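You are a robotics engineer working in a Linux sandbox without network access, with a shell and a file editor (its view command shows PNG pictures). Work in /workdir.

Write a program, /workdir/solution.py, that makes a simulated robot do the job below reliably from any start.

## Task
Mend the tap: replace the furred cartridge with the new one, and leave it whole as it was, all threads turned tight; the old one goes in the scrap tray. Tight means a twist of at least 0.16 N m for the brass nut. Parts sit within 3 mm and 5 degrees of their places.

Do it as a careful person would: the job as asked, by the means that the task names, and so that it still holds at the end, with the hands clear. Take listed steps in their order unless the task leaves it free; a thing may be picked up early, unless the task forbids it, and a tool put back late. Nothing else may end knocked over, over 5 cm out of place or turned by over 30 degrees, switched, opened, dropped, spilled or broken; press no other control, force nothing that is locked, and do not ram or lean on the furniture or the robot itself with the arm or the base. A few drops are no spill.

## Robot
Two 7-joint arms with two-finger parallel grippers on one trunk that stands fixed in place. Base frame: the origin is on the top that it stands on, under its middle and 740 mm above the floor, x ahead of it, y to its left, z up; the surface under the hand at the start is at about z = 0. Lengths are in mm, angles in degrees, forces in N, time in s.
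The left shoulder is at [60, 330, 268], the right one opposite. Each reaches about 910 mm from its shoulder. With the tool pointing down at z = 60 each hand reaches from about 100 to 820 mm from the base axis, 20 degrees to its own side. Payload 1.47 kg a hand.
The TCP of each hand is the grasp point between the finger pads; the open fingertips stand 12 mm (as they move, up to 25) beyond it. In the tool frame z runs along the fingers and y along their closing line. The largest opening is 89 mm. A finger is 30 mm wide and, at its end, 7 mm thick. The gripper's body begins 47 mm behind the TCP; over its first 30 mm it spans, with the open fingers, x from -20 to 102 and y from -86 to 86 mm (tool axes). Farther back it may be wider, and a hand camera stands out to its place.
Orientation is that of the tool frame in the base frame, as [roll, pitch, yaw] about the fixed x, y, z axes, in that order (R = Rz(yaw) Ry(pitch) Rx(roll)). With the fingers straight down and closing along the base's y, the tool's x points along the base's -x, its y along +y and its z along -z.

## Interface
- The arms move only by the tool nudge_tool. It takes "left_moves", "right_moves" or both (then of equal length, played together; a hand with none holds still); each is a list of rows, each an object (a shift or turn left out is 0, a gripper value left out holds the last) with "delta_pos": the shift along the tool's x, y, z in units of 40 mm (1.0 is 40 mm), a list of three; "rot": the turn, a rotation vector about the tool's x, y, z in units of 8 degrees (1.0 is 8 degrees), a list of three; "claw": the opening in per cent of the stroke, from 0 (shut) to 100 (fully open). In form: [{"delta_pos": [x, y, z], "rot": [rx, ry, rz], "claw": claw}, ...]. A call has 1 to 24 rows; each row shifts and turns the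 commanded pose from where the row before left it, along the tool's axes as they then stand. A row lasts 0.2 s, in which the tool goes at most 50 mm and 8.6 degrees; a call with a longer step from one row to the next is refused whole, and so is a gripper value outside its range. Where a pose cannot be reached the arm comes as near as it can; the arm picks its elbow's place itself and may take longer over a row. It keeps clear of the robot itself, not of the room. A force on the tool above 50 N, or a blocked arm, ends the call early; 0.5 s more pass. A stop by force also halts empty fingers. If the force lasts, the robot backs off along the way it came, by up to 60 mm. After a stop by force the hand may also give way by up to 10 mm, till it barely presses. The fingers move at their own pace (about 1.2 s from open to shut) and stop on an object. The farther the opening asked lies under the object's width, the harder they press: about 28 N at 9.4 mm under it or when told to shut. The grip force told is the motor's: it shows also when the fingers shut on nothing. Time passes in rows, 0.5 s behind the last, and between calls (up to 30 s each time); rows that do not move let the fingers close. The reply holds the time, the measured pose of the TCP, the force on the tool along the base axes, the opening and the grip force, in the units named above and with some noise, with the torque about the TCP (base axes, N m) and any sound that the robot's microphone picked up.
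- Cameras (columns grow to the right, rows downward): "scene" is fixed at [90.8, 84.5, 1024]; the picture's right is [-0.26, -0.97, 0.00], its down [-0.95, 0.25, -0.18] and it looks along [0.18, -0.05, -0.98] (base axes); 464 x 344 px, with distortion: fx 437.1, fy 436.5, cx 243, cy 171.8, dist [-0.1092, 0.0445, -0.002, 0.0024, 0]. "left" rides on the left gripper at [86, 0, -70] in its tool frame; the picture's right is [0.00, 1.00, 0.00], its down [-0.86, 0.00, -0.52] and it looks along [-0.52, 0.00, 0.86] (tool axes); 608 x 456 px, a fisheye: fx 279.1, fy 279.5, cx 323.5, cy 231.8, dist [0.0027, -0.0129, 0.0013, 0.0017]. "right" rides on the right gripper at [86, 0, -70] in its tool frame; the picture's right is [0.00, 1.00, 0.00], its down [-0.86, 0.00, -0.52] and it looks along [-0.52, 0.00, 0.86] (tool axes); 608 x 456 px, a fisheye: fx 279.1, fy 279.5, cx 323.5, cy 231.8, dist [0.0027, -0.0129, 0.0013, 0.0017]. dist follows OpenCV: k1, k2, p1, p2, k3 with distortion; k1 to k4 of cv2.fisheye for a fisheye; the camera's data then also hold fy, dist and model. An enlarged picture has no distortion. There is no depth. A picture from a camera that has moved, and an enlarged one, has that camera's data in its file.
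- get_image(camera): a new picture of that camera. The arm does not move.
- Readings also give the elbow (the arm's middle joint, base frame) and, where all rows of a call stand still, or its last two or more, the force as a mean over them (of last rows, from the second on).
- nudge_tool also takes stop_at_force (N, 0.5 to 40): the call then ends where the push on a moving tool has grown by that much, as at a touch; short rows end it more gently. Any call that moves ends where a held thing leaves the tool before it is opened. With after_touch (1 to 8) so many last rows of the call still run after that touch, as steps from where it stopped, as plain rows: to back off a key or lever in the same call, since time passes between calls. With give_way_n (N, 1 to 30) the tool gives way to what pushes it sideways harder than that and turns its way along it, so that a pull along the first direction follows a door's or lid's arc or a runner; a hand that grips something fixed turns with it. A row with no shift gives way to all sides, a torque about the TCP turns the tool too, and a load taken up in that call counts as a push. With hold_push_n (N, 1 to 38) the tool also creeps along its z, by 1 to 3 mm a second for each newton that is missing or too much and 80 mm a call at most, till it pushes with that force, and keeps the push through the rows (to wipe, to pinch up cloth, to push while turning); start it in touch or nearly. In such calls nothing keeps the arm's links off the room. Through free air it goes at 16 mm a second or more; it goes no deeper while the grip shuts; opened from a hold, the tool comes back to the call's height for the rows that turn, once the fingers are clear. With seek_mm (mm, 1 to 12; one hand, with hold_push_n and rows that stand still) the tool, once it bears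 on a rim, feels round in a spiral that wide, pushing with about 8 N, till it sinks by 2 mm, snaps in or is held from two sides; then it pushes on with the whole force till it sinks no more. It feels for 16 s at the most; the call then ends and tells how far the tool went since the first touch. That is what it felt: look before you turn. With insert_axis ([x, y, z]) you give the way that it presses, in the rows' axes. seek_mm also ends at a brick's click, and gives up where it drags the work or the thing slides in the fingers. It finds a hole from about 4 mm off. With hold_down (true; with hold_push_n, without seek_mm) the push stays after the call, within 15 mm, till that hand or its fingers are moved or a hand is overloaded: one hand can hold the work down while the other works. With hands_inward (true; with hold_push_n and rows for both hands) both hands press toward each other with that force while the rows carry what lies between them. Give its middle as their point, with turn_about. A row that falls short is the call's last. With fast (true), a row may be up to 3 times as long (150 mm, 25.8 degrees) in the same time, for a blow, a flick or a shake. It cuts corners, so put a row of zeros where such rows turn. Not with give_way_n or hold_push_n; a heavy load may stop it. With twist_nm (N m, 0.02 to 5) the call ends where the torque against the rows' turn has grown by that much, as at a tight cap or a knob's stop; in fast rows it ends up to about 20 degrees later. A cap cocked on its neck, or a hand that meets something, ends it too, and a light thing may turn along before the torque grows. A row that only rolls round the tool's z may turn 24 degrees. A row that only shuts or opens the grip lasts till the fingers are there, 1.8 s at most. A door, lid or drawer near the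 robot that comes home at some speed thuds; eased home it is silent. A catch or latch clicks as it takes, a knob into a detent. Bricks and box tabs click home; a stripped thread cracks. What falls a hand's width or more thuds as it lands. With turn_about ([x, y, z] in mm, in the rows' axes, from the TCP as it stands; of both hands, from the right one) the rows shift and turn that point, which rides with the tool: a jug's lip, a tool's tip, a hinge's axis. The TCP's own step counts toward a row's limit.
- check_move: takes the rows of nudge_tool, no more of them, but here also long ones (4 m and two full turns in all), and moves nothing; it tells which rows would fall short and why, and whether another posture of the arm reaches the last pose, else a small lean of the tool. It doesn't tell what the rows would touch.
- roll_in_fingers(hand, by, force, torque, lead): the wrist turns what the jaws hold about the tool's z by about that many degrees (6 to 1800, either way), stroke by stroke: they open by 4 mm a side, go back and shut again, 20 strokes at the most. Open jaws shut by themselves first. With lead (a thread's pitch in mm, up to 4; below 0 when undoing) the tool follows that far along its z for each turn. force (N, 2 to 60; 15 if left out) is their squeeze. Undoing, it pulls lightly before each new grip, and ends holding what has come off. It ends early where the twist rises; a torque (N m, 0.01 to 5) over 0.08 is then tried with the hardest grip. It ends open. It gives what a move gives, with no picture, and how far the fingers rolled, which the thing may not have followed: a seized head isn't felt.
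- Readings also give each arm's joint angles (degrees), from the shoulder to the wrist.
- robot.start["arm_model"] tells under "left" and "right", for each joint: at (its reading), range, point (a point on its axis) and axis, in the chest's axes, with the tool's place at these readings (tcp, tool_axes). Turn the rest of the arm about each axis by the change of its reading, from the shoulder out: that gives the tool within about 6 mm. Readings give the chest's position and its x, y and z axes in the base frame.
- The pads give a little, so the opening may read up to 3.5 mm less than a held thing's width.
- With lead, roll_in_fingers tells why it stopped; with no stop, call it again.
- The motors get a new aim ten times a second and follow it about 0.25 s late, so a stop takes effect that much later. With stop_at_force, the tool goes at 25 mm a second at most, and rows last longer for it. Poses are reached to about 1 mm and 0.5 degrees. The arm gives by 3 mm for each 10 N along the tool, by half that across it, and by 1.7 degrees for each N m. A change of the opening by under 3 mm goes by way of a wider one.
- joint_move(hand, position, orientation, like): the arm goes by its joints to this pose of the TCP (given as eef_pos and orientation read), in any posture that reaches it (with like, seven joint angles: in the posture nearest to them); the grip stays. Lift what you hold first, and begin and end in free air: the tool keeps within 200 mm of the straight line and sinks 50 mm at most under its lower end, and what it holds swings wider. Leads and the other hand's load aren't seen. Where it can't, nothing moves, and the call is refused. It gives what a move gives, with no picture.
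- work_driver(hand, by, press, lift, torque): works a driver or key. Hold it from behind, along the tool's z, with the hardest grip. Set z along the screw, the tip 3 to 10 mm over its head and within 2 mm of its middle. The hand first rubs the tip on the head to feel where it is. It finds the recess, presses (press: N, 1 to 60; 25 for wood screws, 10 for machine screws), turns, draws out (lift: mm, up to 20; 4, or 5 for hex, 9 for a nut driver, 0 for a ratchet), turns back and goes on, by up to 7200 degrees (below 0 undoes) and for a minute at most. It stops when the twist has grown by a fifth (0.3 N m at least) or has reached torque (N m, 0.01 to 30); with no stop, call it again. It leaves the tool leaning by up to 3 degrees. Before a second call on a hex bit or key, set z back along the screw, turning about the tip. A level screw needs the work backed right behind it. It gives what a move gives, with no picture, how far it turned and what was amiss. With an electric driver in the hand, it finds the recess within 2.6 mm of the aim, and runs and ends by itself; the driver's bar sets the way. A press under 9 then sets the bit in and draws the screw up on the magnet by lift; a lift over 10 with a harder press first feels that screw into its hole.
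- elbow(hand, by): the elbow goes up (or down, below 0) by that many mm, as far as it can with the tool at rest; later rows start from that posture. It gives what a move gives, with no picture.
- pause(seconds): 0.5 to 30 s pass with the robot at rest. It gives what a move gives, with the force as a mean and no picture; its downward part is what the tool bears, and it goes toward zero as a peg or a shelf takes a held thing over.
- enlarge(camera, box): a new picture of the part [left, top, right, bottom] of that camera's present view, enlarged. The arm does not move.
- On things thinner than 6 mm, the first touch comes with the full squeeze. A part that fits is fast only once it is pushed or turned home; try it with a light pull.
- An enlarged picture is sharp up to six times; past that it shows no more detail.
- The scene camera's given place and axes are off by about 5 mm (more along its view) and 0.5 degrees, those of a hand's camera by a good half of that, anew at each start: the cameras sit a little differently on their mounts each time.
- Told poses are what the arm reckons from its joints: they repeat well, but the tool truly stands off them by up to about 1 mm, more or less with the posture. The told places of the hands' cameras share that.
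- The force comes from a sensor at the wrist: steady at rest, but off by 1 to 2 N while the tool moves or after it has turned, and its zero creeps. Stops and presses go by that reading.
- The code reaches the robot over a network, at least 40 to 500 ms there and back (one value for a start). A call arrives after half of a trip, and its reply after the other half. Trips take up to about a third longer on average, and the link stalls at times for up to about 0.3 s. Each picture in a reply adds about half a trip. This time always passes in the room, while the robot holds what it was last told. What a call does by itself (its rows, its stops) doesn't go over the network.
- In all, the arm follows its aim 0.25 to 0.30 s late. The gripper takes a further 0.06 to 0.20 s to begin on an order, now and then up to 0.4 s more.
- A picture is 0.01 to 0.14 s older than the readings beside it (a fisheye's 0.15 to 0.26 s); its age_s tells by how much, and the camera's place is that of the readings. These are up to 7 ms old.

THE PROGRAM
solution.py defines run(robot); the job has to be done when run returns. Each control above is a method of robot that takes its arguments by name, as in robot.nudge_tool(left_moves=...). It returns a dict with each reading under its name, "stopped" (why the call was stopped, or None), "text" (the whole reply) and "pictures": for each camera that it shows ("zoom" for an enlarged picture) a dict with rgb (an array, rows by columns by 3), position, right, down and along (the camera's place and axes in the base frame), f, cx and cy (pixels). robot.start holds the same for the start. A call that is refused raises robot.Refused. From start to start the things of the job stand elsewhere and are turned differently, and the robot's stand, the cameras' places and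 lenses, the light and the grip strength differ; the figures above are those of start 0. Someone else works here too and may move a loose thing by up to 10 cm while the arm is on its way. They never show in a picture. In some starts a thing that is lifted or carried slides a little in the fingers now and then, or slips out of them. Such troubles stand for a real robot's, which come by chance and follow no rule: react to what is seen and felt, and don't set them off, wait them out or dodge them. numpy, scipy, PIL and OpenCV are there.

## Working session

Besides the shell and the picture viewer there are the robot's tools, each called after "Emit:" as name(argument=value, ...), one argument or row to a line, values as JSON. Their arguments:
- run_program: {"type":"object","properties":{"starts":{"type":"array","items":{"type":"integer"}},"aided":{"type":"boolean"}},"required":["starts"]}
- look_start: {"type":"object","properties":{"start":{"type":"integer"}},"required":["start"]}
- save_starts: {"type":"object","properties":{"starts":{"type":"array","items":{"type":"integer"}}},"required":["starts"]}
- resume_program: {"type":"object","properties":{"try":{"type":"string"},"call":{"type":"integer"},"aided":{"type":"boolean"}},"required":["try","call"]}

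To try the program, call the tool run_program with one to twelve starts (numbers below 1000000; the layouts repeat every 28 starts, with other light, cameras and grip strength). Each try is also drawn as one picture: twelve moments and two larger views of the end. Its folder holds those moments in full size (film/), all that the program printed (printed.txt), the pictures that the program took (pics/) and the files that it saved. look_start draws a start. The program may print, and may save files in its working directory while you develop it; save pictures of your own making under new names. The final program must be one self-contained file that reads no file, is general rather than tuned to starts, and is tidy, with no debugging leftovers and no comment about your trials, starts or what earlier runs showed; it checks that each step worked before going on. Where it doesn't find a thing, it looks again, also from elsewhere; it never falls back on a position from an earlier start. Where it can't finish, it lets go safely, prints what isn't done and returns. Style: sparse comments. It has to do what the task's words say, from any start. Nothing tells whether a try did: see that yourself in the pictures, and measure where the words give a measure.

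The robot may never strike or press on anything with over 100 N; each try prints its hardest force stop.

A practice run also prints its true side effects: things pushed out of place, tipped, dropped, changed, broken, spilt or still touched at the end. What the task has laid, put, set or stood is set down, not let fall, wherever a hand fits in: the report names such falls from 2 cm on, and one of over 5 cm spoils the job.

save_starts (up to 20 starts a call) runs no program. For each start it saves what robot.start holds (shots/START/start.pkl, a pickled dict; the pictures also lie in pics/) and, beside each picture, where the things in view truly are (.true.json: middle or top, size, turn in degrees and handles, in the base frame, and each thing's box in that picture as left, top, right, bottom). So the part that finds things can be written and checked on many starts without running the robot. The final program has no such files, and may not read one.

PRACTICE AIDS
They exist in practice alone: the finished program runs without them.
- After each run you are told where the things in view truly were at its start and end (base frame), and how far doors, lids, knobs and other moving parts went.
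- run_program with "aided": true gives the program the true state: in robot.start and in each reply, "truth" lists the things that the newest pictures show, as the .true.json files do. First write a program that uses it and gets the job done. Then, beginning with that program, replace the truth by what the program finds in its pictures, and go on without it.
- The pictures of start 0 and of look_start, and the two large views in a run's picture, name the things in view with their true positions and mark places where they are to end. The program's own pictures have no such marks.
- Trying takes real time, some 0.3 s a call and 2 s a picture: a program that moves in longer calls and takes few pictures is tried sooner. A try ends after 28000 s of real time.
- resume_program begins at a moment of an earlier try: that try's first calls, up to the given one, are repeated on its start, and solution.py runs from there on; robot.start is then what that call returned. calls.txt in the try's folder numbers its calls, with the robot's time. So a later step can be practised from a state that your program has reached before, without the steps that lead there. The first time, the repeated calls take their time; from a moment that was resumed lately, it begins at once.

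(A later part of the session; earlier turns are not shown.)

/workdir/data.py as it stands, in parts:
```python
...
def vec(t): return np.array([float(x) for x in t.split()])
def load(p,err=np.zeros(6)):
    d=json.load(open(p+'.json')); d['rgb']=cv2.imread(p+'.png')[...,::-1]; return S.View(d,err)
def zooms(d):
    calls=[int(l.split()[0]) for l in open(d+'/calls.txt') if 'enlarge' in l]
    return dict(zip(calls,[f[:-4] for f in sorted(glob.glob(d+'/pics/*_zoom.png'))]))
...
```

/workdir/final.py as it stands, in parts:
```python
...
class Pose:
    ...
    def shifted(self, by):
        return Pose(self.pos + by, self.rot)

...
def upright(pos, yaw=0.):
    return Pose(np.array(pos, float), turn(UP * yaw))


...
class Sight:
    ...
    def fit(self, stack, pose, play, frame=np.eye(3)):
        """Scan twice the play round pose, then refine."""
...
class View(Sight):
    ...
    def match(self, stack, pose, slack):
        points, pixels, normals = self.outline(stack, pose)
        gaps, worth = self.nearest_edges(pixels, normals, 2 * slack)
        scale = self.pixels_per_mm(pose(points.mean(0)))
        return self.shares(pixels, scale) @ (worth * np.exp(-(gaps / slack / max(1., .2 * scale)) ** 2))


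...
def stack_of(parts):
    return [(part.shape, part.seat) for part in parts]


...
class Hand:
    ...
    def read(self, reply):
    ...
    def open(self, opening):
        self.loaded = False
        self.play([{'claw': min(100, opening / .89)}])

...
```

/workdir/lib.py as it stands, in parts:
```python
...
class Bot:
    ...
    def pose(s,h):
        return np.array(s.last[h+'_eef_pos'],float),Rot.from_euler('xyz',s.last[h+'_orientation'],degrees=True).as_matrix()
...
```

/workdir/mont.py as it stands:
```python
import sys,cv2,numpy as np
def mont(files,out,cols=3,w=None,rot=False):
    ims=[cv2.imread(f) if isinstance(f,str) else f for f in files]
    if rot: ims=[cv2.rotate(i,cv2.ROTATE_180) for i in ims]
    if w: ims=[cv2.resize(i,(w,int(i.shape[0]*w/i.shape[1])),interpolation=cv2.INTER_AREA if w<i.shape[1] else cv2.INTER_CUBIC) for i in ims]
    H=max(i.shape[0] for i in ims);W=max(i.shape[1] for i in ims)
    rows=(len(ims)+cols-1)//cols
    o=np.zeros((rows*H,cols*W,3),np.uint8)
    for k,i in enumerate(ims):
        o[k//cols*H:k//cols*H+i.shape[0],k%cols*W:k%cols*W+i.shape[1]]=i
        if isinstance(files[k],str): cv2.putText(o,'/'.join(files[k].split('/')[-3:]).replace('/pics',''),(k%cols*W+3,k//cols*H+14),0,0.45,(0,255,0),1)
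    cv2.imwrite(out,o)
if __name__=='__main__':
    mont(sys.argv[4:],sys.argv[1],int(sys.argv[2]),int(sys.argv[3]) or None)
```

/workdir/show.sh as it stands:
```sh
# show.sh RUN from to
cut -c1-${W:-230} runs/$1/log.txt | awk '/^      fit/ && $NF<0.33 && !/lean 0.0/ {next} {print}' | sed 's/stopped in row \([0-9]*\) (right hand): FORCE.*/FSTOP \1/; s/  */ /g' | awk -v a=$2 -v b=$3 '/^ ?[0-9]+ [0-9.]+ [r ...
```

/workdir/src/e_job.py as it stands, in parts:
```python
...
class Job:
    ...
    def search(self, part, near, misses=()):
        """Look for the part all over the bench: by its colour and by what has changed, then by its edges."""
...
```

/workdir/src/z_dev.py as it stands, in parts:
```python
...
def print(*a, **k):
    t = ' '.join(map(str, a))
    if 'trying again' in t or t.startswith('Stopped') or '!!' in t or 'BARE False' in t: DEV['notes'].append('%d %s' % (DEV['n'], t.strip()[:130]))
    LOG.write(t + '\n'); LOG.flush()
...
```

```bash
cd /workdir; W=240 sh show.sh 033_start140 38 50; echo ------; W=240 sh show.sh 033_start145 88 104;  echo ------; W=240 sh show.sh 033_start145 232 272
```

```text
 38 69.8 r [317.7 130.5 246.2] e [ 0.7 -0.96 0.9 ] yaw 84.0 lean 0.2 F [ 0.2 0.4 -0.1] M [-0.05 0.03 -0.01] w 60.0 J7 -22 
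 39 71.2 r [317. 131.5 238.1] e [-0. 0.04 -0.7 ] yaw 84.3 lean 0.2 F [0. 0.2 0.1] M [-0.04 0.01 0.01] w 60.0 J7 -22 
 fit n=40 pos [317.23 131.48 171.02] lean 1.6 yaw 84.2 match 0.68
 fit n=40 pos [317.23 131.48 171.05] lean 1.6 yaw 84.2 match 0.68
 SEEN lever [320.59 165.41 180.12] yaw 84.2 lean 1.6 true [319.0, 165.0, 180.0] yaw -96.0 tilt 2 @71
## take lever cpu 8
 41 73.6 r [317. 131.5 238.1] e [-0.2 -0.25 -0.35] yaw 84.3 lean 0.2 F [0. 0. 0.1] M [-0.01 0. 0.01] w 60.0 J7 -22 
 42 76.2 r [317.2 132. 197.1] e [0. 0.25 0.29] yaw 84.3 lean 0.1 F [-0.2 0. 0. ] M [ 0. -0.02 0.01] w 60.0 J7 -22 
 43 78.1 r [317.2 132. 197. ] e [0. 0.19 0.12] yaw 84.3 lean 0.2 F [-0.2 0. 0.1] M [-0.02 0. 0. ] w 44.0 J7 -22 
 44 81.2 r [317.4 131.9 233.5] e [0.2 0.09 0.51] yaw 84.3 lean 0.2 F [ 0. -0.1 -0.9] M [0. 0. 0.] w 44.0 J7 -22 
## park lever cpu 8
 46 87.0 r [ 200.1 -310.7 245.2] e [ 2.67 11.65 -0.79] yaw 84.3 lean 0.2 F [ 0.1 -0.1 -1. ] M [0. 0.03 0. ] w 44.0 J7 -44 right hand out of reach, approached as far as the arm can: row 23 (row 23: the arm would meet the robot's body; 
take off the lever: the hand did not get there; trying again
## let_go cpu 9
## park lever cpu 9
 48 89.5 r [ 196.7 -322.7 245.6] e [-0.73 -0.35 -0.39] yaw 84.3 lean 0.3 F [-0.1 -0.1 -0.8] M [0.01 0. 0.01] w 44.0 J7 -68 
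 BARE True (array([ 312., -300., 0.]), 62.738192604276705)
 50 93.0 r [ 309.2 -333.9 74. ] e [ 0.59 -0.47 0.01] yaw 84.3 lean 0.1 F [ 0. 0.1 -1. ] M [-0.03 0.02 0. ] w 44.0 J7 -71 
 fit n=51 pos [ 309.55 -336.32 46.52] lean 3.2 yaw 84.5 match 0.60
 HELD lever True [-2.56 0.01 27.94] [-0.44 -3.02 -0.16] true [312.0, -300.0, 57.0] yaw -95.0 tilt 2 @93
------
 88 170.2 r [384. 199.2 166.1] e [-0.1 -0.57 0.05] yaw -42.2 lean 0.1 F [ 0.2 0. -0.1] M [ 0. 0.03 -0.02] w 46.8 J7 95 
 89 173.0 r [383.2 199.5 167.2] e [-0.9 -0.27 0.15] yaw -161.6 lean 0.1 F [-2.6 0.8 0.3] M [ 0.01 -0.03 -0.04] w 46.8 J7 -130 
 90 174.2 r [384.3 200. 167. ] e [ 0.2 0.23 -0.05] yaw -162.1 lean 0.1 F [0.1 0. 0.1] M [0.01 0.01 0. ] w 62.3 J7 -130 
 91 175.1 r [384.2 200. 167. ] e [0.06 0.3 0.03] yaw -162.1 lean 0.1 F [0.1 0.1 0.1] M [0. 0. 0.] w 62.3 J7 -130 
 92 177.9 r [384.7 199.6 166.7] e [ 0.55 -0.17 -0.28] yaw -42.5 lean 0.2 F [-0.2 0.2 -0.3] M [-0.03 -0.02 0. ] w 62.3 J7 95 
 93 179.8 r [384.2 199. 167.4] e [ 0.05 -0.77 0.42] yaw -42.6 lean 0.3 F [0.1 0.1 0. ] M [-0.02 0.01 -0.02] w 47.1 J7 95 
 94 185.3 r [383. 199.3 168.2] e [-1.15 -0.47 0.22] yaw -162.2 lean 0.0 F [-2.6 0.3 3.5] M [-0.04 0.02 -0.03] w 47.1 J7 -130 
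 95 186.7 r [383. 199.3 168.2] e [-1.15 -0.47 -3.78] yaw -162.2 lean 0.0 F [-1.5 3.3 -1.5] M [-0.01 -0.04 -0.02] w 47.1 J7 -130 
 96 188.2 r [382.8 197.3 168.4] e [ -1.35 -2.47 -14.91] yaw -162.3 lean 0.4 F [-3.1 -4.3 3.2] M [-0.06 0.06 0.02] w 47.1 J7 -130 FSTOP 4
 97 189.8 r [382.8 197.2 168.3] e [ 0. -0.1 -0.1] yaw -162.2 lean 0.4 F [ 0.1 -0.2 -0.2] M [0.03 0.01 0. ] w 62.9 J7 -130 
take off the nut: it sticks; trying again
## let_go cpu 11
 98 190.9 r [382.8 197.2 168.3] e [ 0. -0.1 -0.1] yaw -162.2 lean 0.4 F [-0.2 -0.1 -0.1] M [ 0.01 -0.03 0.01] w 70.7 J7 -130 
 99 192.9 r [383.7 198.6 245.3] e [ 0.9 1.3 -0.15] yaw -162.2 lean 0.3 F [ 0.1 -0.1 -0.1] M [0.01 0.02 0. ] w 70.7 J7 -131 
100 194.4 r [383.4 197.1 245.5] e [ 0.68 -0.1 0.06] yaw -162.7 lean 0.3 F [ 0.1 -0.4 -0.2] M [0.06 0.02 0. ] w 63.9 J7 -130 
101 196.9 r [382.8 197.1 213.2] e [ 0.08 -0.1 -0.03] yaw -162.2 lean 0.4 F [ 0.2 -0.2 0. ] M [0.04 0.02 0. ] w 63.9 J7 -131 
 fit n=102 pos [383.48 197.32 131.45] lean 0.7 yaw -162.3 match 0.57
 fit n=102 pos [383.83 197.55 131.29] lean 0.4 yaw -162.3 match 0.59
 fit n=102 pos [383.42 197.31 131.51] lean 0.7 yaw -162.3 match 0.56
 fit n=102 pos [383.81 197.53 131.3 ] lean 0.4 yaw -162.3 match 0.59
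 SEEN nut [383.91 197.47 147.79] yaw -162.3 lean 0.4 true [384.0, 197.0, 148.0] yaw 157.0 tilt 0 @197
## take nut cpu 12
103 198.2 r [383.5 197.8 213.4] e [-0.41 0.33 0.18] yaw -162.2 lean 0.4 F [0. 0.1 0. ] M [-0.01 0. 0. ] w 63.9 J7 -131 
104 201.0 r [383.9 197.2 167.2] e [-0.01 -0.27 -0.4 ] yaw -162.2 lean 0.2 F [-0.3 0. -0.1] M [ 0. -0.04 0. ] w 63.9 J7 -130 
------
232 470.1 r [385.4 197.3 194.9] e [0.09 0.21 8.24] yaw 93.7 lean 0.3 F [-2. 0.3 3. ] M [0.04 0.05 0. ] w 44.0 J7 -29 
233 471.7 r [385.3 197.6 194.7] e [-0.01 0.51 8.04] yaw 93.7 lean 0.4 F [-4.1 -3.1 12.1] M [-0.17 0.17 -0.01] w 44.0 J7 -29 
 LOWER lever True [-0.01 0.51 0.04]
234 473.8 r [385.3 197.1 194.8] e [-0.01 0.01 8.14] yaw 93.7 lean 0.4 F [0. 0.3 0.2] M [-0.04 0.01 0.01] w 60.5 J7 -29 
235 476.1 r [385.9 196.5 249.8] e [ 0.59 -0.59 -2.2 ] yaw 93.7 lean 0.2 F [0.3 0.1 0. ] M [-0.01 0.05 0. ] w 60.5 J7 -30 
 fit n=236 pos [385.57 197.49 171.41] lean 1.9 yaw 95.2 match 0.67
 fit n=236 pos [385.57 197.49 171.41] lean 1.9 yaw 95.2 match 0.67
 SEEN lever [382.35 231.48 180.38] yaw 95.2 lean 1.9 true [382.0, 231.0, 180.0] yaw -85.0 tilt 1 @476
238 482.4 r [ 336.6 -203.8 136.9] e [ 1.07 -0.36 -1.1 ] yaw 95.5 lean 0.2 F [ 0.1 -0.1 0. ] M [0. 0.02 0. ] w 40.3 J7 -71 
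 fit n=239 pos [ 336.64 -202.6 0.42] lean 0.0 yaw 95.4 match 0.92
 fit n=239 pos [ 336.64 -202.61 0.39] lean 0.0 yaw 95.4 match 0.92
 fit n=239 pos [ 336.57 -202.51 12.56] lean 180.0 yaw 95.4 match 0.65
 fit n=239 pos [ 336.58 -202.61 12.29] lean 180.0 yaw 95.4 match 0.65
 SEEN cap [ 336.6 -202.59 7.39] yaw 95.4 lean 0.0 true [336.0, -203.0, 7.0] yaw -85.0 tilt 0 @482
## take cap cpu 22
240 483.8 r [ 337.2 -202.5 136.8] e [ 0.6 0.09 -0.92] yaw 95.6 lean 0.2 F [0.1 0.1 0.2] M [-0.01 0. 0. ] w 40.3 J7 -71 
241 489.0 r [ 337. -202.5 27. ] e [ 0.4 0.09 -1.19] yaw 95.6 lean 0.2 F [0.1 0. 0. ] M [0. 0.03 0. ] w 40.3 J7 -71 
242 490.4 r [ 337. -202.5 27.1] e [ 0.3 0.07 -0.8 ] yaw 95.5 lean 0.2 F [-0.1 0.1 0.2] M [-0.01 0. 0. ] w 23.9 J7 -71 
## mount cap cpu 22
243 495.5 r [388.6 173. 245.9] e [ 1.28 -0.22 -0.81] yaw 95.1 lean 0.1 F [0.2 0. 0. ] M [0. 0.05 0. ] w 23.9 J7 -32 
 fit n=244 pos [388.8 172.65 219.19] lean 0.0 yaw 95.0 match 0.75
 HELD cap True [-0.44 -0.48 26.66] [ 0.31 -0.06 0.09] true [389.0, 173.0, 226.0] yaw -85.0 tilt 0 @496
 fit n=245 pos [384.88 197.77 0.26] lean 0.0 yaw 95.1 match 0.25
fit the cap: the tap is not where it was; trying again
## let_go cpu 23
## park cap cpu 23
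247 502.5 r [ 268.2 -209.1 73.4] e [ 0.51 0.72 -1.27] yaw 95.1 lean 0.1 F [ 0. 0.2 -0.3] M [-0.04 0. 0. ] w 23.9 J7 -66 
 BARE True (array([ 336., -204., 0.]), 19.892443989449802)
249 505.0 r [ 336.9 -203.3 73.9] e [ 0.61 0.26 -0.77] yaw 95.1 lean 0.4 F [ 0.3 0.2 -0.4] M [-0.04 0.04 0. ] w 23.9 J7 -70 
 fit n=250 pos [ 337.13 -203.52 47.18] lean 0.0 yaw 95.0 match 0.80
 HELD cap True [-0.45 -0.45 26.6 ] [ 0.32 -0.2 0.08] true [337.0, -203.0, 54.0] yaw -85.0 tilt 0 @505
251 507.6 r [ 337. -203.3 38.3] e [ 0.73 0.32 -0.31] yaw 95.1 lean 0.4 F [0. 0. 0.1] M [-0.01 0. 0. ] w 23.9 J7 -70 
252 510.1 r [ 337.3 -203.1 26.8] e [ 1.03 0.52 14.19] yaw 95.1 lean 0.4 F [0.3 0.2 0.5] M [-0.02 0. 0. ] w 23.9 J7 -70 FSTOP 10
253 511.4 r [ 337.3 -203.1 26.7] e [ 0. 0. -0.1] yaw 95.1 lean 0.4 F [ 0.1 0. -0.2] M [0. 0.01 0. ] w 40.0 J7 -70 
254 512.4 r [ 337.3 -203.1 26.7] e [ 0. 0. -0.1] yaw 95.1 lean 0.4 F [ 0.1 0.1 -0.4] M [-0.01 0.01 0. ] w 48.0 J7 -70 
255 515.9 r [ 336.8 -203.2 245.1] e [-0.5 -0.1 -0.37] yaw 95.1 lean 0.4 F [-0.2 0.1 -0.2] M [-0.01 -0.03 0. ] w 48.0 J7 -70 
## find_tap_again cpu 24
256 519.3 r [369.1 124.5 400.4] e [-0.72 0.07 0.4 ] yaw 165.0 lean 20.0 F [ 0.1 -0.3 0. ] M [ 0.05 0. -0.02] w 88.7 J7 -110 
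 fit n=258 pos [385.9 198.94 0. ] lean 0.0 yaw 95.4 match 0.49
260 526.5 r [ 337.9 -203.2 137.9] e [ 0.87 0.28 -0.1 ] yaw 95.3 lean 0.2 F [ 0.2 0.1 -0.1] M [-0.01 0.02 0. ] w 39.1 J7 -71 
261 527.3 r [ 337.9 -203.1 138.1] e [0.87 0.38 0.1 ] yaw 95.4 lean 0.2 F [0.1 0.1 0.2] M [-0.01 0.02 -0.01] w 39.1 J7 -71 
 fit n=262 pos [ 338.24 -203.06 0.5 ] lean 0.0 yaw 95.1 match 0.92
 fit n=262 pos [ 338.25 -203.09 0.44] lean 0.0 yaw 95.1 match 0.93
 fit n=262 pos [ 338.19 -203.01 12.54] lean 180.0 yaw 95.1 match 0.65
 fit n=262 pos [ 338.19 -203.1 12.32] lean 180.0 yaw 95.1 match 0.65
 SEEN cap [ 338.21 -203.08 7.45] yaw 95.1 lean 0.0 true [338.0, -203.0, 7.0] yaw -85.0 tilt 0 @527
## take cap cpu 26
263 528.7 r [ 337.9 -203.1 138. ] e [-0.31 -0.02 -0.03] yaw 95.4 lean 0.2 F [ 0.1 -0.1 -0.2] M [0.01 0.01 0. ] w 39.1 J7 -71 
264 533.9 r [ 338.4 -202.9 28.3] e [0.19 0.18 0.05] yaw 95.4 lean 0.2 F [-0.2 0.1 0. ] M [-0.01 -0.03 0. ] w 39.1 J7 -70 
265 535.3 r [ 338.3 -202.9 28.3] e [0.04 0.13 0.04] yaw 94.9 lean 0.2 F [-0.1 0.2 0. ] M [-0.02 -0.02 -0.01] w 23.9 J7 -70 
## mount cap cpu 26
266 540.4 r [388.9 173.9 248.3] e [ 0.63 -0.33 0.45] yaw 95.2 lean 0.1 F [-0.1 -0.1 -0.3] M [ 0.02 -0.01 -0.01] w 23.9 J7 -33 
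 fit n=267 pos [389.03 173.71 220.64] lean 0.2 yaw 95.3 match 0.76
 HELD cap True [-0.32 -0.42 27.89] [-0.09 0.11 -0.17] true [389.0, 174.0, 228.0] yaw -85.0 tilt 0 @540
 fit n=268 pos [384.92 197.32 -0.65] lean 0.0 yaw 95.4 match 0.21
fit the cap: the tap is not where it was; trying again
## let_go cpu 26
## park cap cpu 26
270 547.2 r [ 268.4 -209.8 75.8] e [ 0.58 0.08 -0.09] yaw 95.2 lean 0.1 F [-0.1 0.1 -0.3] M [-0.01 -0.01 -0.01] w 23.9 J7 -67 
 BARE True (array([ 336., -204., 0.]), 19.892443989449802)
272 549.7 r [ 337.1 -204.3 75.8] e [ 0.67 -0.71 -0.09] yaw 95.2 lean 0.1 F [ 0.1 -0.1 -0.1] M [ 0.02 0.01 -0.01] w 23.9 J7 -70 
 fit n=273 pos [ 337.25 -204.82 47.8 ] lean 0.4 yaw 95.4 match 0.81
 HELD cap True [-0.38 -0.48 28.03] [-0.02 -0.02 -0.18] true [337.0, -204.0, 55.0] yaw -85.0 tilt 0 @550
```

```bash
cd /workdir && W=240 sh show.sh 033_start141 138 165; echo -----; W=240 sh show.sh 033_start141 322 345
```

```text
138 342.1 r [263.8 133. 167.2] e [-0.26 0.21 0.26] yaw -164.4 lean 0.2 F [-3.3 2. -4.2] M [-0.29 -0.46 0.05] w 61.6 J7 -130 
139 345.3 r [264.3 133. 167.4] e [0.3 0.16 0.4 ] yaw -44.6 lean 0.3 F [0.7 0. 0.7] M [ 0.01 0.11 -0.01] w 61.6 J7 105 
140 347.9 r [264. 132.7 167. ] e [ 0. -0.14 -0. ] yaw -44.3 lean 0.3 F [ 0.5 -0.4 0.7] M [0.03 0.08 0. ] w 47.6 J7 104 
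141 353.6 r [264.7 132.5 167.6] e [ 0.7 -0.34 -0.4 ] yaw -164.2 lean 0.2 F [-2.5 2. -5.1] M [-0.39 -0.65 0.05] w 47.6 J7 -130 
142 355.4 r [263.8 132.6 170.9] e [-0.2 -0.24 -1.1 ] yaw -164.3 lean 0.3 F [-0.2 -0.7 -1.3] M [ 0.08 -0.04 -0.01] w 47.6 J7 -130 
143 357.4 r [264.5 132.7 183. ] e [ 0.5 -0.14 -0.31] yaw -164.3 lean 0.2 F [ 0.2 -0.1 -1.1] M [0.02 0.03 0.01] w 47.6 J7 -130 
## park nut cpu 24
 !! moved lever cap [335.0, -204.0, 7.0] [333.0, -213.0, 7.0] 0
 !! moved scrap tray [330.0, -94.0, 22.0] [346.0, -161.0, 21.0] 7
145 364.4 r [ 384.9 -297.6 148.3] e [-1.8 5.59 -0.01] yaw 77.0 lean 0.3 F [ 3.6 -1.9 3. ] M [ 0.29 0.53 -0.03] w 47.2 J7 -59 
146 366.3 r [ 387.2 -303.1 148.5] e [0.5 0.09 0.19] yaw 75.9 lean 0.4 F [ 3.6 -2.1 3.1] M [ 0.32 0.53 -0.03] w 47.2 J7 -59 
 BARE True (array([ 468., -324., 0.]), 34.91906810393447)
148 370.0 r [ 467.9 -324. 84.2] e [-0.1 0. -0.11] yaw 75.5 lean 0.2 F [ 3.5 -2. 3.3] M [ 0.3 0.51 -0.04] w 46.8 J7 -76 
 fit n=149 pos [ 467.69 -323.36 33.77] lean 0.2 yaw 75.5 match 0.78
 HELD nut True [ 0.25 0.47 50.26] [-0.04 0.32 -0. ] true [468.0, -324.0, 51.0] yaw -93.0 tilt 0 @370
150 372.9 r [ 467.6 -323.8 62. ] e [ 0.02 0.05 -0.26] yaw 75.5 lean 0.2 F [ 0.1 -0.2 -1.3] M [0.03 0.03 0. ] w 46.8 J7 -79 
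151 376.0 r [ 468.1 -324.2 49.6] e [ 0.52 -0.35 13.34] yaw 75.5 lean 0.2 F [0. 0. 0.] M [ 0. -0.02 0. ] w 46.8 J7 -81 FSTOP 11
152 377.6 r [ 468.1 -324.2 49.5] e [ 0. 0. -0.1] yaw 75.5 lean 0.2 F [ 0.1 -0.1 -0.3] M [0.02 0.01 0.01] w 62.4 J7 -81 
153 383.5 r [263. 132.8 249. ] e [-1.25 -0.13 0. ] yaw 75.6 lean 0.4 F [ 0.1 -0.1 -0.4] M [ 0.02 0. -0.01] w 51.2 J7 -8 
 fit n=154 pos [263.44 132.72 116.4 ] lean 0.1 yaw 75.6 match 0.49
 fit n=154 pos [263.42 132.7 116.3 ] lean 0.1 yaw 75.6 match 0.49
 fit n=154 pos [263.45 132.75 116.54] lean 0.2 yaw 75.6 match 0.49
 SEEN furred cartridge [263.55 132.83 158.54] yaw 75.6 lean 0.2 true [264.0, 132.0, 159.0] yaw -104.0 tilt 0 @384
## take furred cartridge cpu 26
155 386.0 r [263. 132.5 248.9] e [-0.5 -0.29 -0.1 ] yaw 76.1 lean 0.3 F [ 0.1 -0.2 -0.3] M [ 0.02 0.01 -0.01] w 51.2 J7 -9 
156 390.6 r [263.4 132.7 163.9] e [-0.1 -0.09 -0.54] yaw 75.6 lean 0.3 F [0.2 0. 0. ] M [ 0. 0.03 -0.01] w 51.2 J7 -8 
157 392.4 r [263.6 132.5 163.9] e [ 0.13 -0.26 -0.36] yaw 75.6 lean 0.3 F [ 1.1 -0.3 0.5] M [ 0.01 0. -0.01] w 34.8 J7 -8 
158 395.2 r [263.2 132.2 188.7] e [-0.27 -0.56 0.34] yaw 75.6 lean 0.3 F [ 0.1 0.2 -0.7] M [-0.04 0.02 0.01] w 34.8 J7 -9 
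## scrap furred cartridge cpu 26
160 401.0 r [329.8 -93.3 266.8] e [-0.33 -0.09 -0.56] yaw 92.7 lean 0.1 F [-0.3 0.5 -1.3] M [-0.07 -0.04 0.01] w 34.8 J7 -48 
 TRAY [ 343.32 -164.38 0. ] 164.1 73.10242212940332
163 406.4 r [ 344.2 -164.3 267.3] e [ 0.79 0.37 -0.06] yaw 74.3 lean 0.5 F [ 0.2 0.1 -0.7] M [-0.03 0.04 0.02] w 34.8 J7 -38 
 TRAY [ 345.4 -160.11 0. ] 164.1 4.742416131228661
165 409.5 r [ 343.9 -163.7 94.7] e [ 0.49 0.97 -0.66] yaw 74.3 lean 0.4 F [ 0. 0.2 -0.8] M [-0.04 0.02 0.02] w 34.8 J7 -40 
 fit n=166 pos [ 343.26 -163.23 46.74] lean 1.0 yaw 74.3 match 0.55
 fit n=166 pos [ 343.25 -163.24 46.7 ] lean 1.1 yaw 74.3 match 0.55
 HELD furred cartridge True [-0.51 0.52 48.46] [-0.19 0.23 -0.04] true [344.0, -164.0, 90.0] yaw -99.0 tilt 0 @410
-----
322 825.9 r [ 332.4 -212. 146.7] e [-0.83 -0.06 -0.12] yaw 90.2 lean 0.1 F [-0.2 0.2 -0.3] M [-0.03 -0.03 0.01] w 88.8 J7 -59 
325 832.9 r [ 332.3 -211.9 147. ] e [-0.93 0.04 0.18] yaw -85.4 lean 0.4 F [-0.2 -0.1 -0.3] M [ 0. -0.05 -0.01] w 88.8 J7 99 
326 834.9 r [ 332.3 -212.1 146.6] e [-0.93 -0.16 -0.22] yaw -89.9 lean 0.3 F [-0.2 0.2 -0.3] M [-0.04 -0.04 -0.01] w 88.8 J7 103 
 fit n=327 pos [ 333.57 -212.23 -0.37] lean 0.4 yaw -0.0 match 0.62
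 fit n=327 pos [ 333.6 -212.2 -0.35] lean 0.7 yaw -6.0 match 0.62
 EXAMINED cap True [ 333.53 -212.26 6.63] lean 0.4 [ 0.29 -0.32 0. ] true [333.0, -213.0, 7.0] yaw -86.0 tilt 0 @835 tray [ 345.2 -162.4 0. ] 161.6 true [346.0, -161.0, 21.0] yaw -107.0 tilt 7 @835
329 850.2 r [ 332. -211.7 138.8] e [-1.53 0.56 0.8 ] yaw 44.9 lean 0.1 F [ 0.4 -0.4 0.5] M [ 0.03 0.06 -0.02] w 40.0 J7 -17 
 fit n=330 pos [ 333.52 -212.29 -0.07] lean 0.5 yaw 0.0 match 0.55
 fit n=330 pos [ 333.52 -212.29 -0.09] lean 0.5 yaw 0.0 match 0.55
 fit n=330 pos [ 333.48 -212.35 11.85] lean 179.5 yaw 0.0 match 0.42
 fit n=330 pos [ 333.48 -212.34 11.81] lean 179.5 yaw 0.0 match 0.42
 fit n=330 pos [ 333.54 -212.22 -0.08] lean 0.9 yaw 0.1 match 0.55
 SEEN cap [ 333.49 -212.33 6.91] yaw 0.0 lean 0.5 true [333.0, -213.0, 7.0] yaw -86.0 tilt 0 @850
## take cap cpu 103
331 857.8 r [ 332. -211.7 138.8] e [-1.49 0.63 0.6 ] yaw 44.9 lean 0.1 F [ 0.4 -0.4 0.8] M [ 0.04 0.05 -0.02] w 40.0 J7 -17 
 !! moved furred cartridge [345.0, -166.0, 53.0] [345.0, -182.0, 52.0] 16
332 862.9 r [ 332.8 -211.6 51.7] e [-0.69 0.73 23.99] yaw 44.9 lean 0.1 F [-0.1 -1.2 2. ] M [0.02 0.02 0.02] w 40.0 J7 -19 FSTOP 21
fit the cap: the fingers met something; trying again
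## let_go cpu 103
 !! moved furred cartridge [345.0, -182.0, 52.0] [344.0, -188.0, 50.0] 14
333 864.3 r [ 332.7 -211.6 51.9] e [-0.1 0. 0.2] yaw 45.0 lean 0.2 F [ 0.1 -0.3 0.6] M [0.01 0.04 0. ] w 48.0 J7 -19 
334 867.9 r [ 332.6 -211.8 245.4] e [-0.2 -0.2 0.07] yaw 45.0 lean 0.1 F [ 0.1 0. -0.2] M [0.01 0.01 0. ] w 48.0 J7 -18 
336 872.3 r [ 333. -212.5 138.2] e [-0.49 -0.17 0.2 ] yaw -15.1 lean 0.2 F [0.2 0. 0.3] M [0.02 0.04 0. ] w 40.0 J7 35 
 fit n=337 pos [ 333.37 -212.32 0.06] lean 0.5 yaw 0.0 match 0.90
 fit n=337 pos [ 333.18 -212.28 -0.51] lean 0.4 yaw 0.0 match 0.90
 fit n=337 pos [ 333.12 -212.32 11.17] lean 179.6 yaw 0.0 match 0.64
 fit n=337 pos [ 333.14 -212.33 11.24] lean 179.6 yaw 0.0 match 0.64
 SEEN cap [ 333.21 -212.32 6.49] yaw 0.0 lean 0.4 true [333.0, -213.0, 7.0] yaw -86.0 tilt 0 @872
## take cap cpu 104
338 874.8 r [ 333. -212.5 138. ] e [-0.21 -0.18 -0.1 ] yaw -15.1 lean 0.3 F [0.2 0.1 0.3] M [-0.01 0.04 0. ] w 40.0 J7 35 
339 877.3 r [ 333.7 -211.6 116.3] e [ 0.49 0.72 89.01] yaw -15.1 lean 0.2 F [-0.1 0. -0.1] M [ 0. -0.02 -0.01] w 40.0 J7 34 FSTOP 7
fit the cap: the fingers met something; trying again
## let_go cpu 104
340 878.9 r [ 333.4 -211.7 116.1] e [-0.3 -0.1 -0.2] yaw -15.1 lean 0.2 F [ 0.2 0.4 -0.2] M [-0.05 0.02 0. ] w 48.0 J7 34 
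341 881.7 r [ 333.8 -211.7 245.2] e [ 0.1 -0.1 -0.2] yaw -15.1 lean 0.2 F [ 0. 0. -0.3] M [ 0.02 0.01 -0.01] w 48.0 J7 34 
343 885.6 r [ 332.9 -212.7 137.8] e [-0.31 -0.38 -0.2 ] yaw -59.9 lean 0.4 F [-0.6 0.2 -0.8] M [-0.03 -0.09 0.01] w 40.0 J7 74 
 fit n=344 pos [ 333.38 -212.31 -0.23] lean 0.4 yaw 0.0 match 0.88
 fit n=344 pos [ 333.44 -212.39 -0. ] lean 0.4 yaw 0.0 match 0.87
 fit n=344 pos [ 333.5 -212.52 12.15] lean 179.6 yaw 0.0 match 0.62
 fit n=344 pos [ 333.41 -212.4 11.77] lean 179.6 yaw 0.0 match 0.63
 SEEN cap [ 333.4 -212.35 6.77] yaw 0.0 lean 0.4 true [333.0, -213.0, 7.0] yaw -86.0 tilt 0 @886
## take cap cpu 105
345 887.9 r [ 332.8 -212.7 137.9] e [-0.6 -0.35 0. ] yaw -59.9 lean 0.1 F [-0.5 0.2 -0.8] M [-0.03 -0.07 0. ] w 40.0 J7 74 
```

```bash
cd /workdir && grep -n '^ 9[4-6] ' runs/033_start145/log.txt | cut -c1-420; grep -B1 -h '   TAP' runs/033_*/log.txt | grep 'fit n' | awk '{printf "%s ", $NF}' | fold -w 150; echo; for d in runs/033_*; do echo -n "$d: "; awk '/^## mount/{p=$3} /fit n=/{m=$NF} /^   TAP|tap is not where/{printf "%s %s, ", p, m}' $d/log.txt; echo; done; python3 mont.py v/a.png 3 520 runs/033_start145/fit_245.jpg runs/033_start145/fit_268.jpg runs/033_start145/fit_236.jpg
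```

```text
119: 94  185.3 r [383.  199.3 168.2] e [-1.15 -0.47  0.22] yaw -162.2 lean 0.0 F [-2.6  0.3  3.5] M [-0.04  0.02 -0.03] w 47.1 J7 -130 
120: 95  186.7 r [383.  199.3 168.2] e [-1.15 -0.47 -3.78] yaw -162.2 lean 0.0 F [-1.5  3.3 -1.5] M [-0.01 -0.04 -0.02] w 47.1 J7 -130 
121: 96  188.2 r [382.8 197.3 168.4] e [ -1.35  -2.47 -14.91] yaw -162.3 lean 0.4 F [-3.1 -4.3  3.2] M [-0.06  0.06  0.02] w 47.1 J7 -130 stopped in row 4 (right hand): FORCE the row's line, as far along as the tool got
0.74 0.48 0.61 0.57 0.35 0.62 0.54 0.60 0.44 0.33 0.35 0.27 0.79 0.58 0.61 0.59 0.36 0.73 0.67 0.61 0.61 0.41 0.80 0.66 0.69 0.55 0.39 0.76 0.63 0.72 
0.60 0.29 0.80 0.66 0.74 0.57 0.38 0.80 0.59 0.60 0.63 0.29 0.78 0.56 0.58 0.57 0.43 0.79 0.59 0.45 0.68 0.37 0.79 0.57 0.56 0.58 0.42 0.77 0.67 0.58 
0.50 0.36 
runs/033_start140: new 0.74, nut 0.48, shroud 0.61, lever 0.57, cap 0.35, 
runs/033_start141: new 0.62, nut 0.54, shroud 0.60, lever 0.44, cap 0.33, cap 0.35, cap 0.25, cap 0.27, 
runs/033_start142: new 0.79, nut 0.58, shroud 0.61, lever 0.59, cap 0.36, 
runs/033_start143: new 0.73, nut 0.67, shroud 0.61, lever 0.61, cap 0.41, 
runs/033_start144: new 0.80, nut 0.66, shroud 0.69, lever 0.55, cap 0.39, 
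runs/033_start145: new 0.76, nut 0.63, shroud 0.72, lever 0.60, cap 0.25, cap 0.21, cap 0.23, cap 0.22, cap 0.21, cap 0.29, 
runs/033_start146: new 0.80, nut 0.66, shroud 0.74, lever 0.57, cap 0.38, 
runs/033_start147: new 0.80, nut 0.59, shroud 0.60, lever 0.63, cap 0.29, 
runs/033_start148: new 0.78, nut 0.56, shroud 0.58, lever 0.57, cap 0.43, 
runs/033_start149: new 0.79, nut 0.59, shroud 0.45, lever 0.68, cap 0.37, 
runs/033_start152: new 0.79, nut 0.57, shroud 0.56, lever 0.58, cap 0.42, 
runs/033_start153: new 0.77, nut 0.67, shroud 0.58, lever 0.50, cap 0.36, 
```

View /workdir/v/a.png

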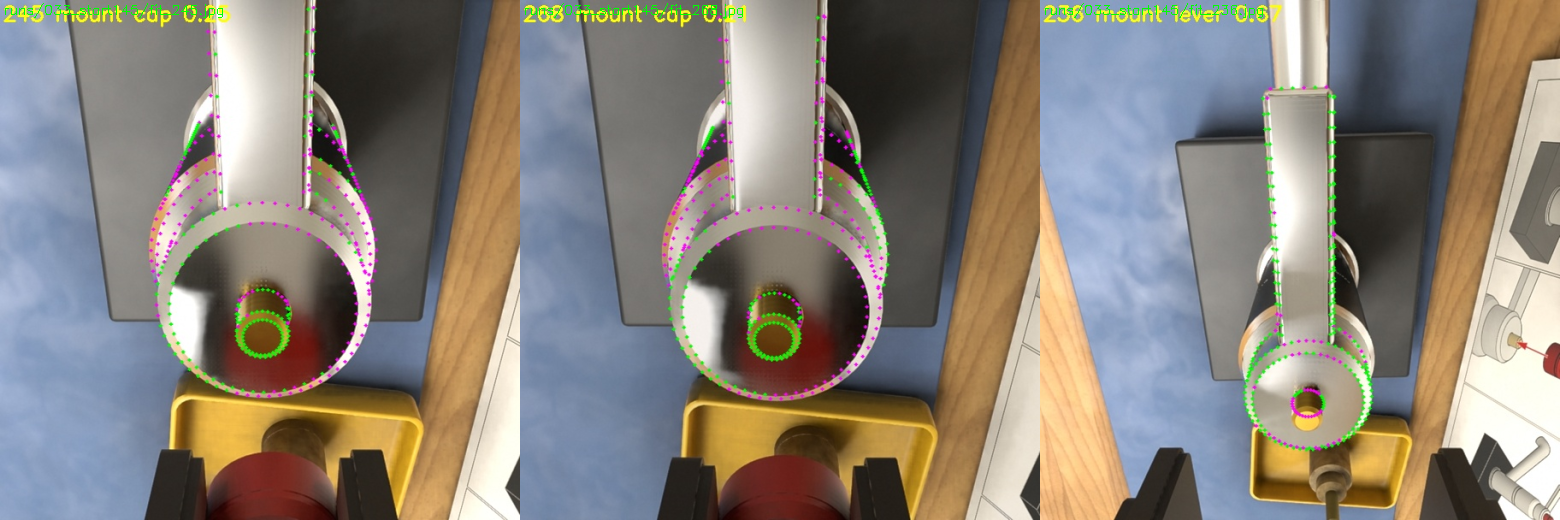

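```bash
cd /workdir && cat > t25.py <<'EOF'
from data import *
on={'new':[], 'nut':[S.NEW],'shroud':[S.NEW,S.NUT],'lever':[S.NEW,S.NUT,S.SHROUD],'cap':[S.NEW,S.NUT,S.SHROUD,S.LEVER]}
for d in sorted(glob.glob('runs/033_*')):
    z=zooms(d); out=[]
    for l in open(d+'/log.txt'):
        m=re.search(r'CAL \[(.*?)\]',l)
        if m: err=vec(m[1])
        if l.startswith('## mount'): part=l.split()[2]
        m=re.search(r'fit n=(\d+) pos \[(.*?)\] lean (\S+) yaw (\S+) match (\S+)',l)
        if m: last=m
        if (l.startswith('   TAP') or 'tap is not where' in l) and part in ('cap','new','lever'):
            v=load(z[int(last[1])],err); pose=S.upright(vec(last[2]),float(last[4])); st=[S.NECK,*S.stack_of(on[part])]
            wrong=[v.fit(st,pose.shifted(s),(2.5,2.5,.4,0,0,0)).pose for s in ([12,0,0],[0,-14,0],[-25,20,0])]
            out.append('%s %.2f/%.2f/%.2f (wrong %.2f/%.2f/%.2f)'%(part,*[v.match(st,pose,k) for k in (1,2,3)],*[max(v.match(st,w,k) for w in wrong) for k in (1,2,3)]))
    print(d[-3:],' | '.join(out[:4]))
EOF
python3 t25.py
python3 - <<'EOF'
import re,glob
for d in sorted(glob.glob('/workdir/runs/033_*')+glob.glob('/workdir/runs/02[5-9]_*')):
    try: L=open(d+'/log.txt').read()
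    except: continue
    if '## unscrew' not in L: continue
    seg=L.split('## unscrew')[1].split('##')[0]
    rows=[(float(m[3]),float(m[4].split()[2]),float(m[5].split()[2]),'stopped' in m[0]) for m in re.finditer(r'(?m)^ *\d+ +\S+ r \[ *(\S+) +(\S+) +(\S+?) *\] e \[(.*?)\].*?F \[(.*?)\].*$',seg)]
    out=['dz %.1f F %.1f>%.1f %s'%(b[0]-a[0],a[2],b[2],'STOP' if b[3] else '') for a,b in zip(rows,rows[1:]) if abs((b[0]-b[1])-(a[0]-a[1])-4)<.15]
    print(d[-12:],out)
EOF
```

```text
140 new 0.74/0.86/0.90 (wrong 0.13/0.23/0.29) | lever 0.56/0.69/0.76 (wrong 0.07/0.12/0.15) | cap 0.35/0.49/0.57 (wrong 0.16/0.24/0.28)
141 new 0.62/0.77/0.83 (wrong 0.13/0.21/0.27) | lever 0.45/0.64/0.73 (wrong 0.06/0.10/0.14) | cap 0.33/0.49/0.57 (wrong 0.17/0.24/0.28) | cap 0.35/0.50/0.58 (wrong 0.12/0.19/0.24)
142 new 0.78/0.88/0.91 (wrong 0.13/0.21/0.28) | lever 0.58/0.69/0.75 (wrong 0.06/0.11/0.15) | cap 0.37/0.52/0.59 (wrong 0.13/0.19/0.23)
143 new 0.72/0.86/0.91 (wrong 0.16/0.26/0.33) | lever 0.61/0.70/0.76 (wrong 0.09/0.14/0.19) | cap 0.40/0.55/0.60 (wrong 0.13/0.22/0.27)
144 new 0.80/0.90/0.93 (wrong 0.11/0.20/0.26) | lever 0.55/0.71/0.79 (wrong 0.07/0.13/0.18) | cap 0.40/0.53/0.59 (wrong 0.16/0.23/0.27)
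145 new 0.77/0.89/0.93 (wrong 0.14/0.25/0.32) | lever 0.60/0.73/0.80 (wrong 0.09/0.15/0.20) | cap 0.26/0.44/0.54 (wrong 0.15/0.22/0.26) | cap 0.21/0.34/0.45 (wrong 0.17/0.22/0.26)
146 new 0.80/0.89/0.93 (wrong 0.14/0.24/0.31) | lever 0.57/0.67/0.73 (wrong 0.07/0.10/0.15) | cap 0.38/0.53/0.60 (wrong 0.13/0.20/0.24)
147 new 0.79/0.89/0.92 (wrong 0.14/0.23/0.29) | lever 0.63/0.75/0.80 (wrong 0.08/0.12/0.17) | cap 0.29/0.46/0.54 (wrong 0.10/0.15/0.18)
148 new 0.78/0.89/0.92 (wrong 0.14/0.23/0.30) | lever 0.57/0.74/0.80 (wrong 0.07/0.12/0.16) | cap 0.43/0.56/0.62 (wrong 0.14/0.22/0.26)
149 new 0.79/0.90/0.93 (wrong 0.13/0.25/0.33) | lever 0.69/0.79/0.84 (wrong 0.08/0.14/0.18) | cap 0.36/0.51/0.58 (wrong 0.14/0.21/0.26)
152 new 0.79/0.89/0.93 (wrong 0.14/0.25/0.33) | lever 0.58/0.71/0.78 (wrong 0.10/0.15/0.19) | cap 0.42/0.56/0.61 (wrong 0.12/0.18/0.23)
153 new 0.77/0.87/0.91 (wrong 0.13/0.23/0.32) | lever 0.51/0.64/0.71 (wrong 0.08/0.13/0.17) | cap 0.36/0.47/0.53 (wrong 0.14/0.20/0.24)
/025_start59 ['dz 0.0 F 2.7>-0.6 STOP', 'dz -0.1 F 2.5>0.1 STOP', 'dz 4.2 F 0.1>-1.3 ']
/025_start62 ['dz 0.0 F 1.2>-0.8 STOP', 'dz 3.6 F 1.4>-0.7 ']
/025_start67 ['dz 0.0 F 2.3>0.1 STOP', 'dz 1.3 F 4.6>-2.2 ']
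/025_start69 ['dz 0.0 F 0.1>-0.5 STOP', 'dz 0.0 F 1.9>-0.1 STOP', 'dz 1.5 F 0.5>-0.9 STOP', 'dz 4.0 F 0.9>-1.4 ']
/027_start57 ['dz 0.0 F 0.7>0.1 STOP', 'dz 3.2 F 1.4>-1.2 ']
/027_start62 ['dz 0.0 F -0.1>0.3 STOP', 'dz 3.5 F 1.3>-1.2 ']
/027_start69 ['dz 0.0 F -0.3>-0.1 STOP', 'dz 0.0 F 2.0>-0.3 STOP', 'dz 3.2 F 0.8>-1.2 ']
/028_start84 ['dz 0.0 F 1.8>0.0 STOP', 'dz 0.1 F 1.3>-0.4 STOP', 'dz 2.5 F -0.2>-1.0 ']
/028_start85 ['dz -0.1 F 1.8>0.1 STOP', 'dz 1.9 F 1.8>-1.5 ']
/028_start86 ['dz 0.0 F 2.1>0.1 STOP', 'dz 2.9 F 1.1>-1.2 ']
/028_start87 ['dz 0.0 F 2.5>-0.3 STOP', 'dz 0.0 F 2.5>-0.1 STOP', 'dz 3.2 F 0.0>-0.7 ']
/028_start90 ['dz 0.1 F 4.0>0.1 STOP', 'dz 1.6 F 3.2>-1.8 ']
/028_start93 ['dz 0.0 F 1.5>-0.4 STOP', 'dz 2.0 F 1.1>-0.9 ']
/028_start94 ['dz 0.0 F 0.0>-0.1 STOP', 'dz 0.0 F 2.4>0.9 STOP', 'dz 0.0 F 1.2>-0.1 STOP', 'dz 1.5 F 0.5>-1.9 ']
/028_start95 ['dz 0.0 F 1.4>0.2 STOP', 'dz 0.1 F 1.0>-0.7 STOP', 'dz 2.9 F -0.4>-1.1 ']
033_start140 ['dz 0.0 F 2.0>0.3 STOP', 'dz 0.8 F 3.6>-1.6 ']
033_start141 ['dz 3.3 F -5.1>-1.3 ']
033_start142 ['dz 0.0 F -0.3>-0.2 STOP', 'dz 2.2 F 3.1>-1.2 ']
033_start143 ['dz 2.8 F 4.0>-1.3 ']
033_start144 ['dz 0.0 F 0.2>-0.2 STOP', 'dz 2.2 F 4.0>-1.2 ']
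033_start145 ['dz 0.0 F 3.5>-1.5 ']
033_start146 ['dz 0.0 F 2.7>0.0 STOP', 'dz 2.9 F 0.2>-1.3 ']
033_start147 ['dz 0.0 F 0.5>-0.5 STOP', 'dz 3.1 F -0.6>-1.3 ']
033_start148 ['dz 0.0 F 0.0>-0.1 STOP', 'dz 2.6 F -0.1>-1.4 ']
033_start149 ['dz 0.0 F 2.3>0.2 STOP', 'dz -0.1 F 1.1>0.2 STOP', 'dz 2.9 F -0.6>-1.6 ']
033_start152 ['dz 0.0 F 3.2>0.1 STOP', 'dz 2.8 F 3.9>-0.9 ']
033_start153 ['dz 0.0 F 0.8>0.2 STOP', 'dz 1.5 F -0.9>-0.5 STOP', 'dz 3.6 F -1.3>-1.4 ']
```

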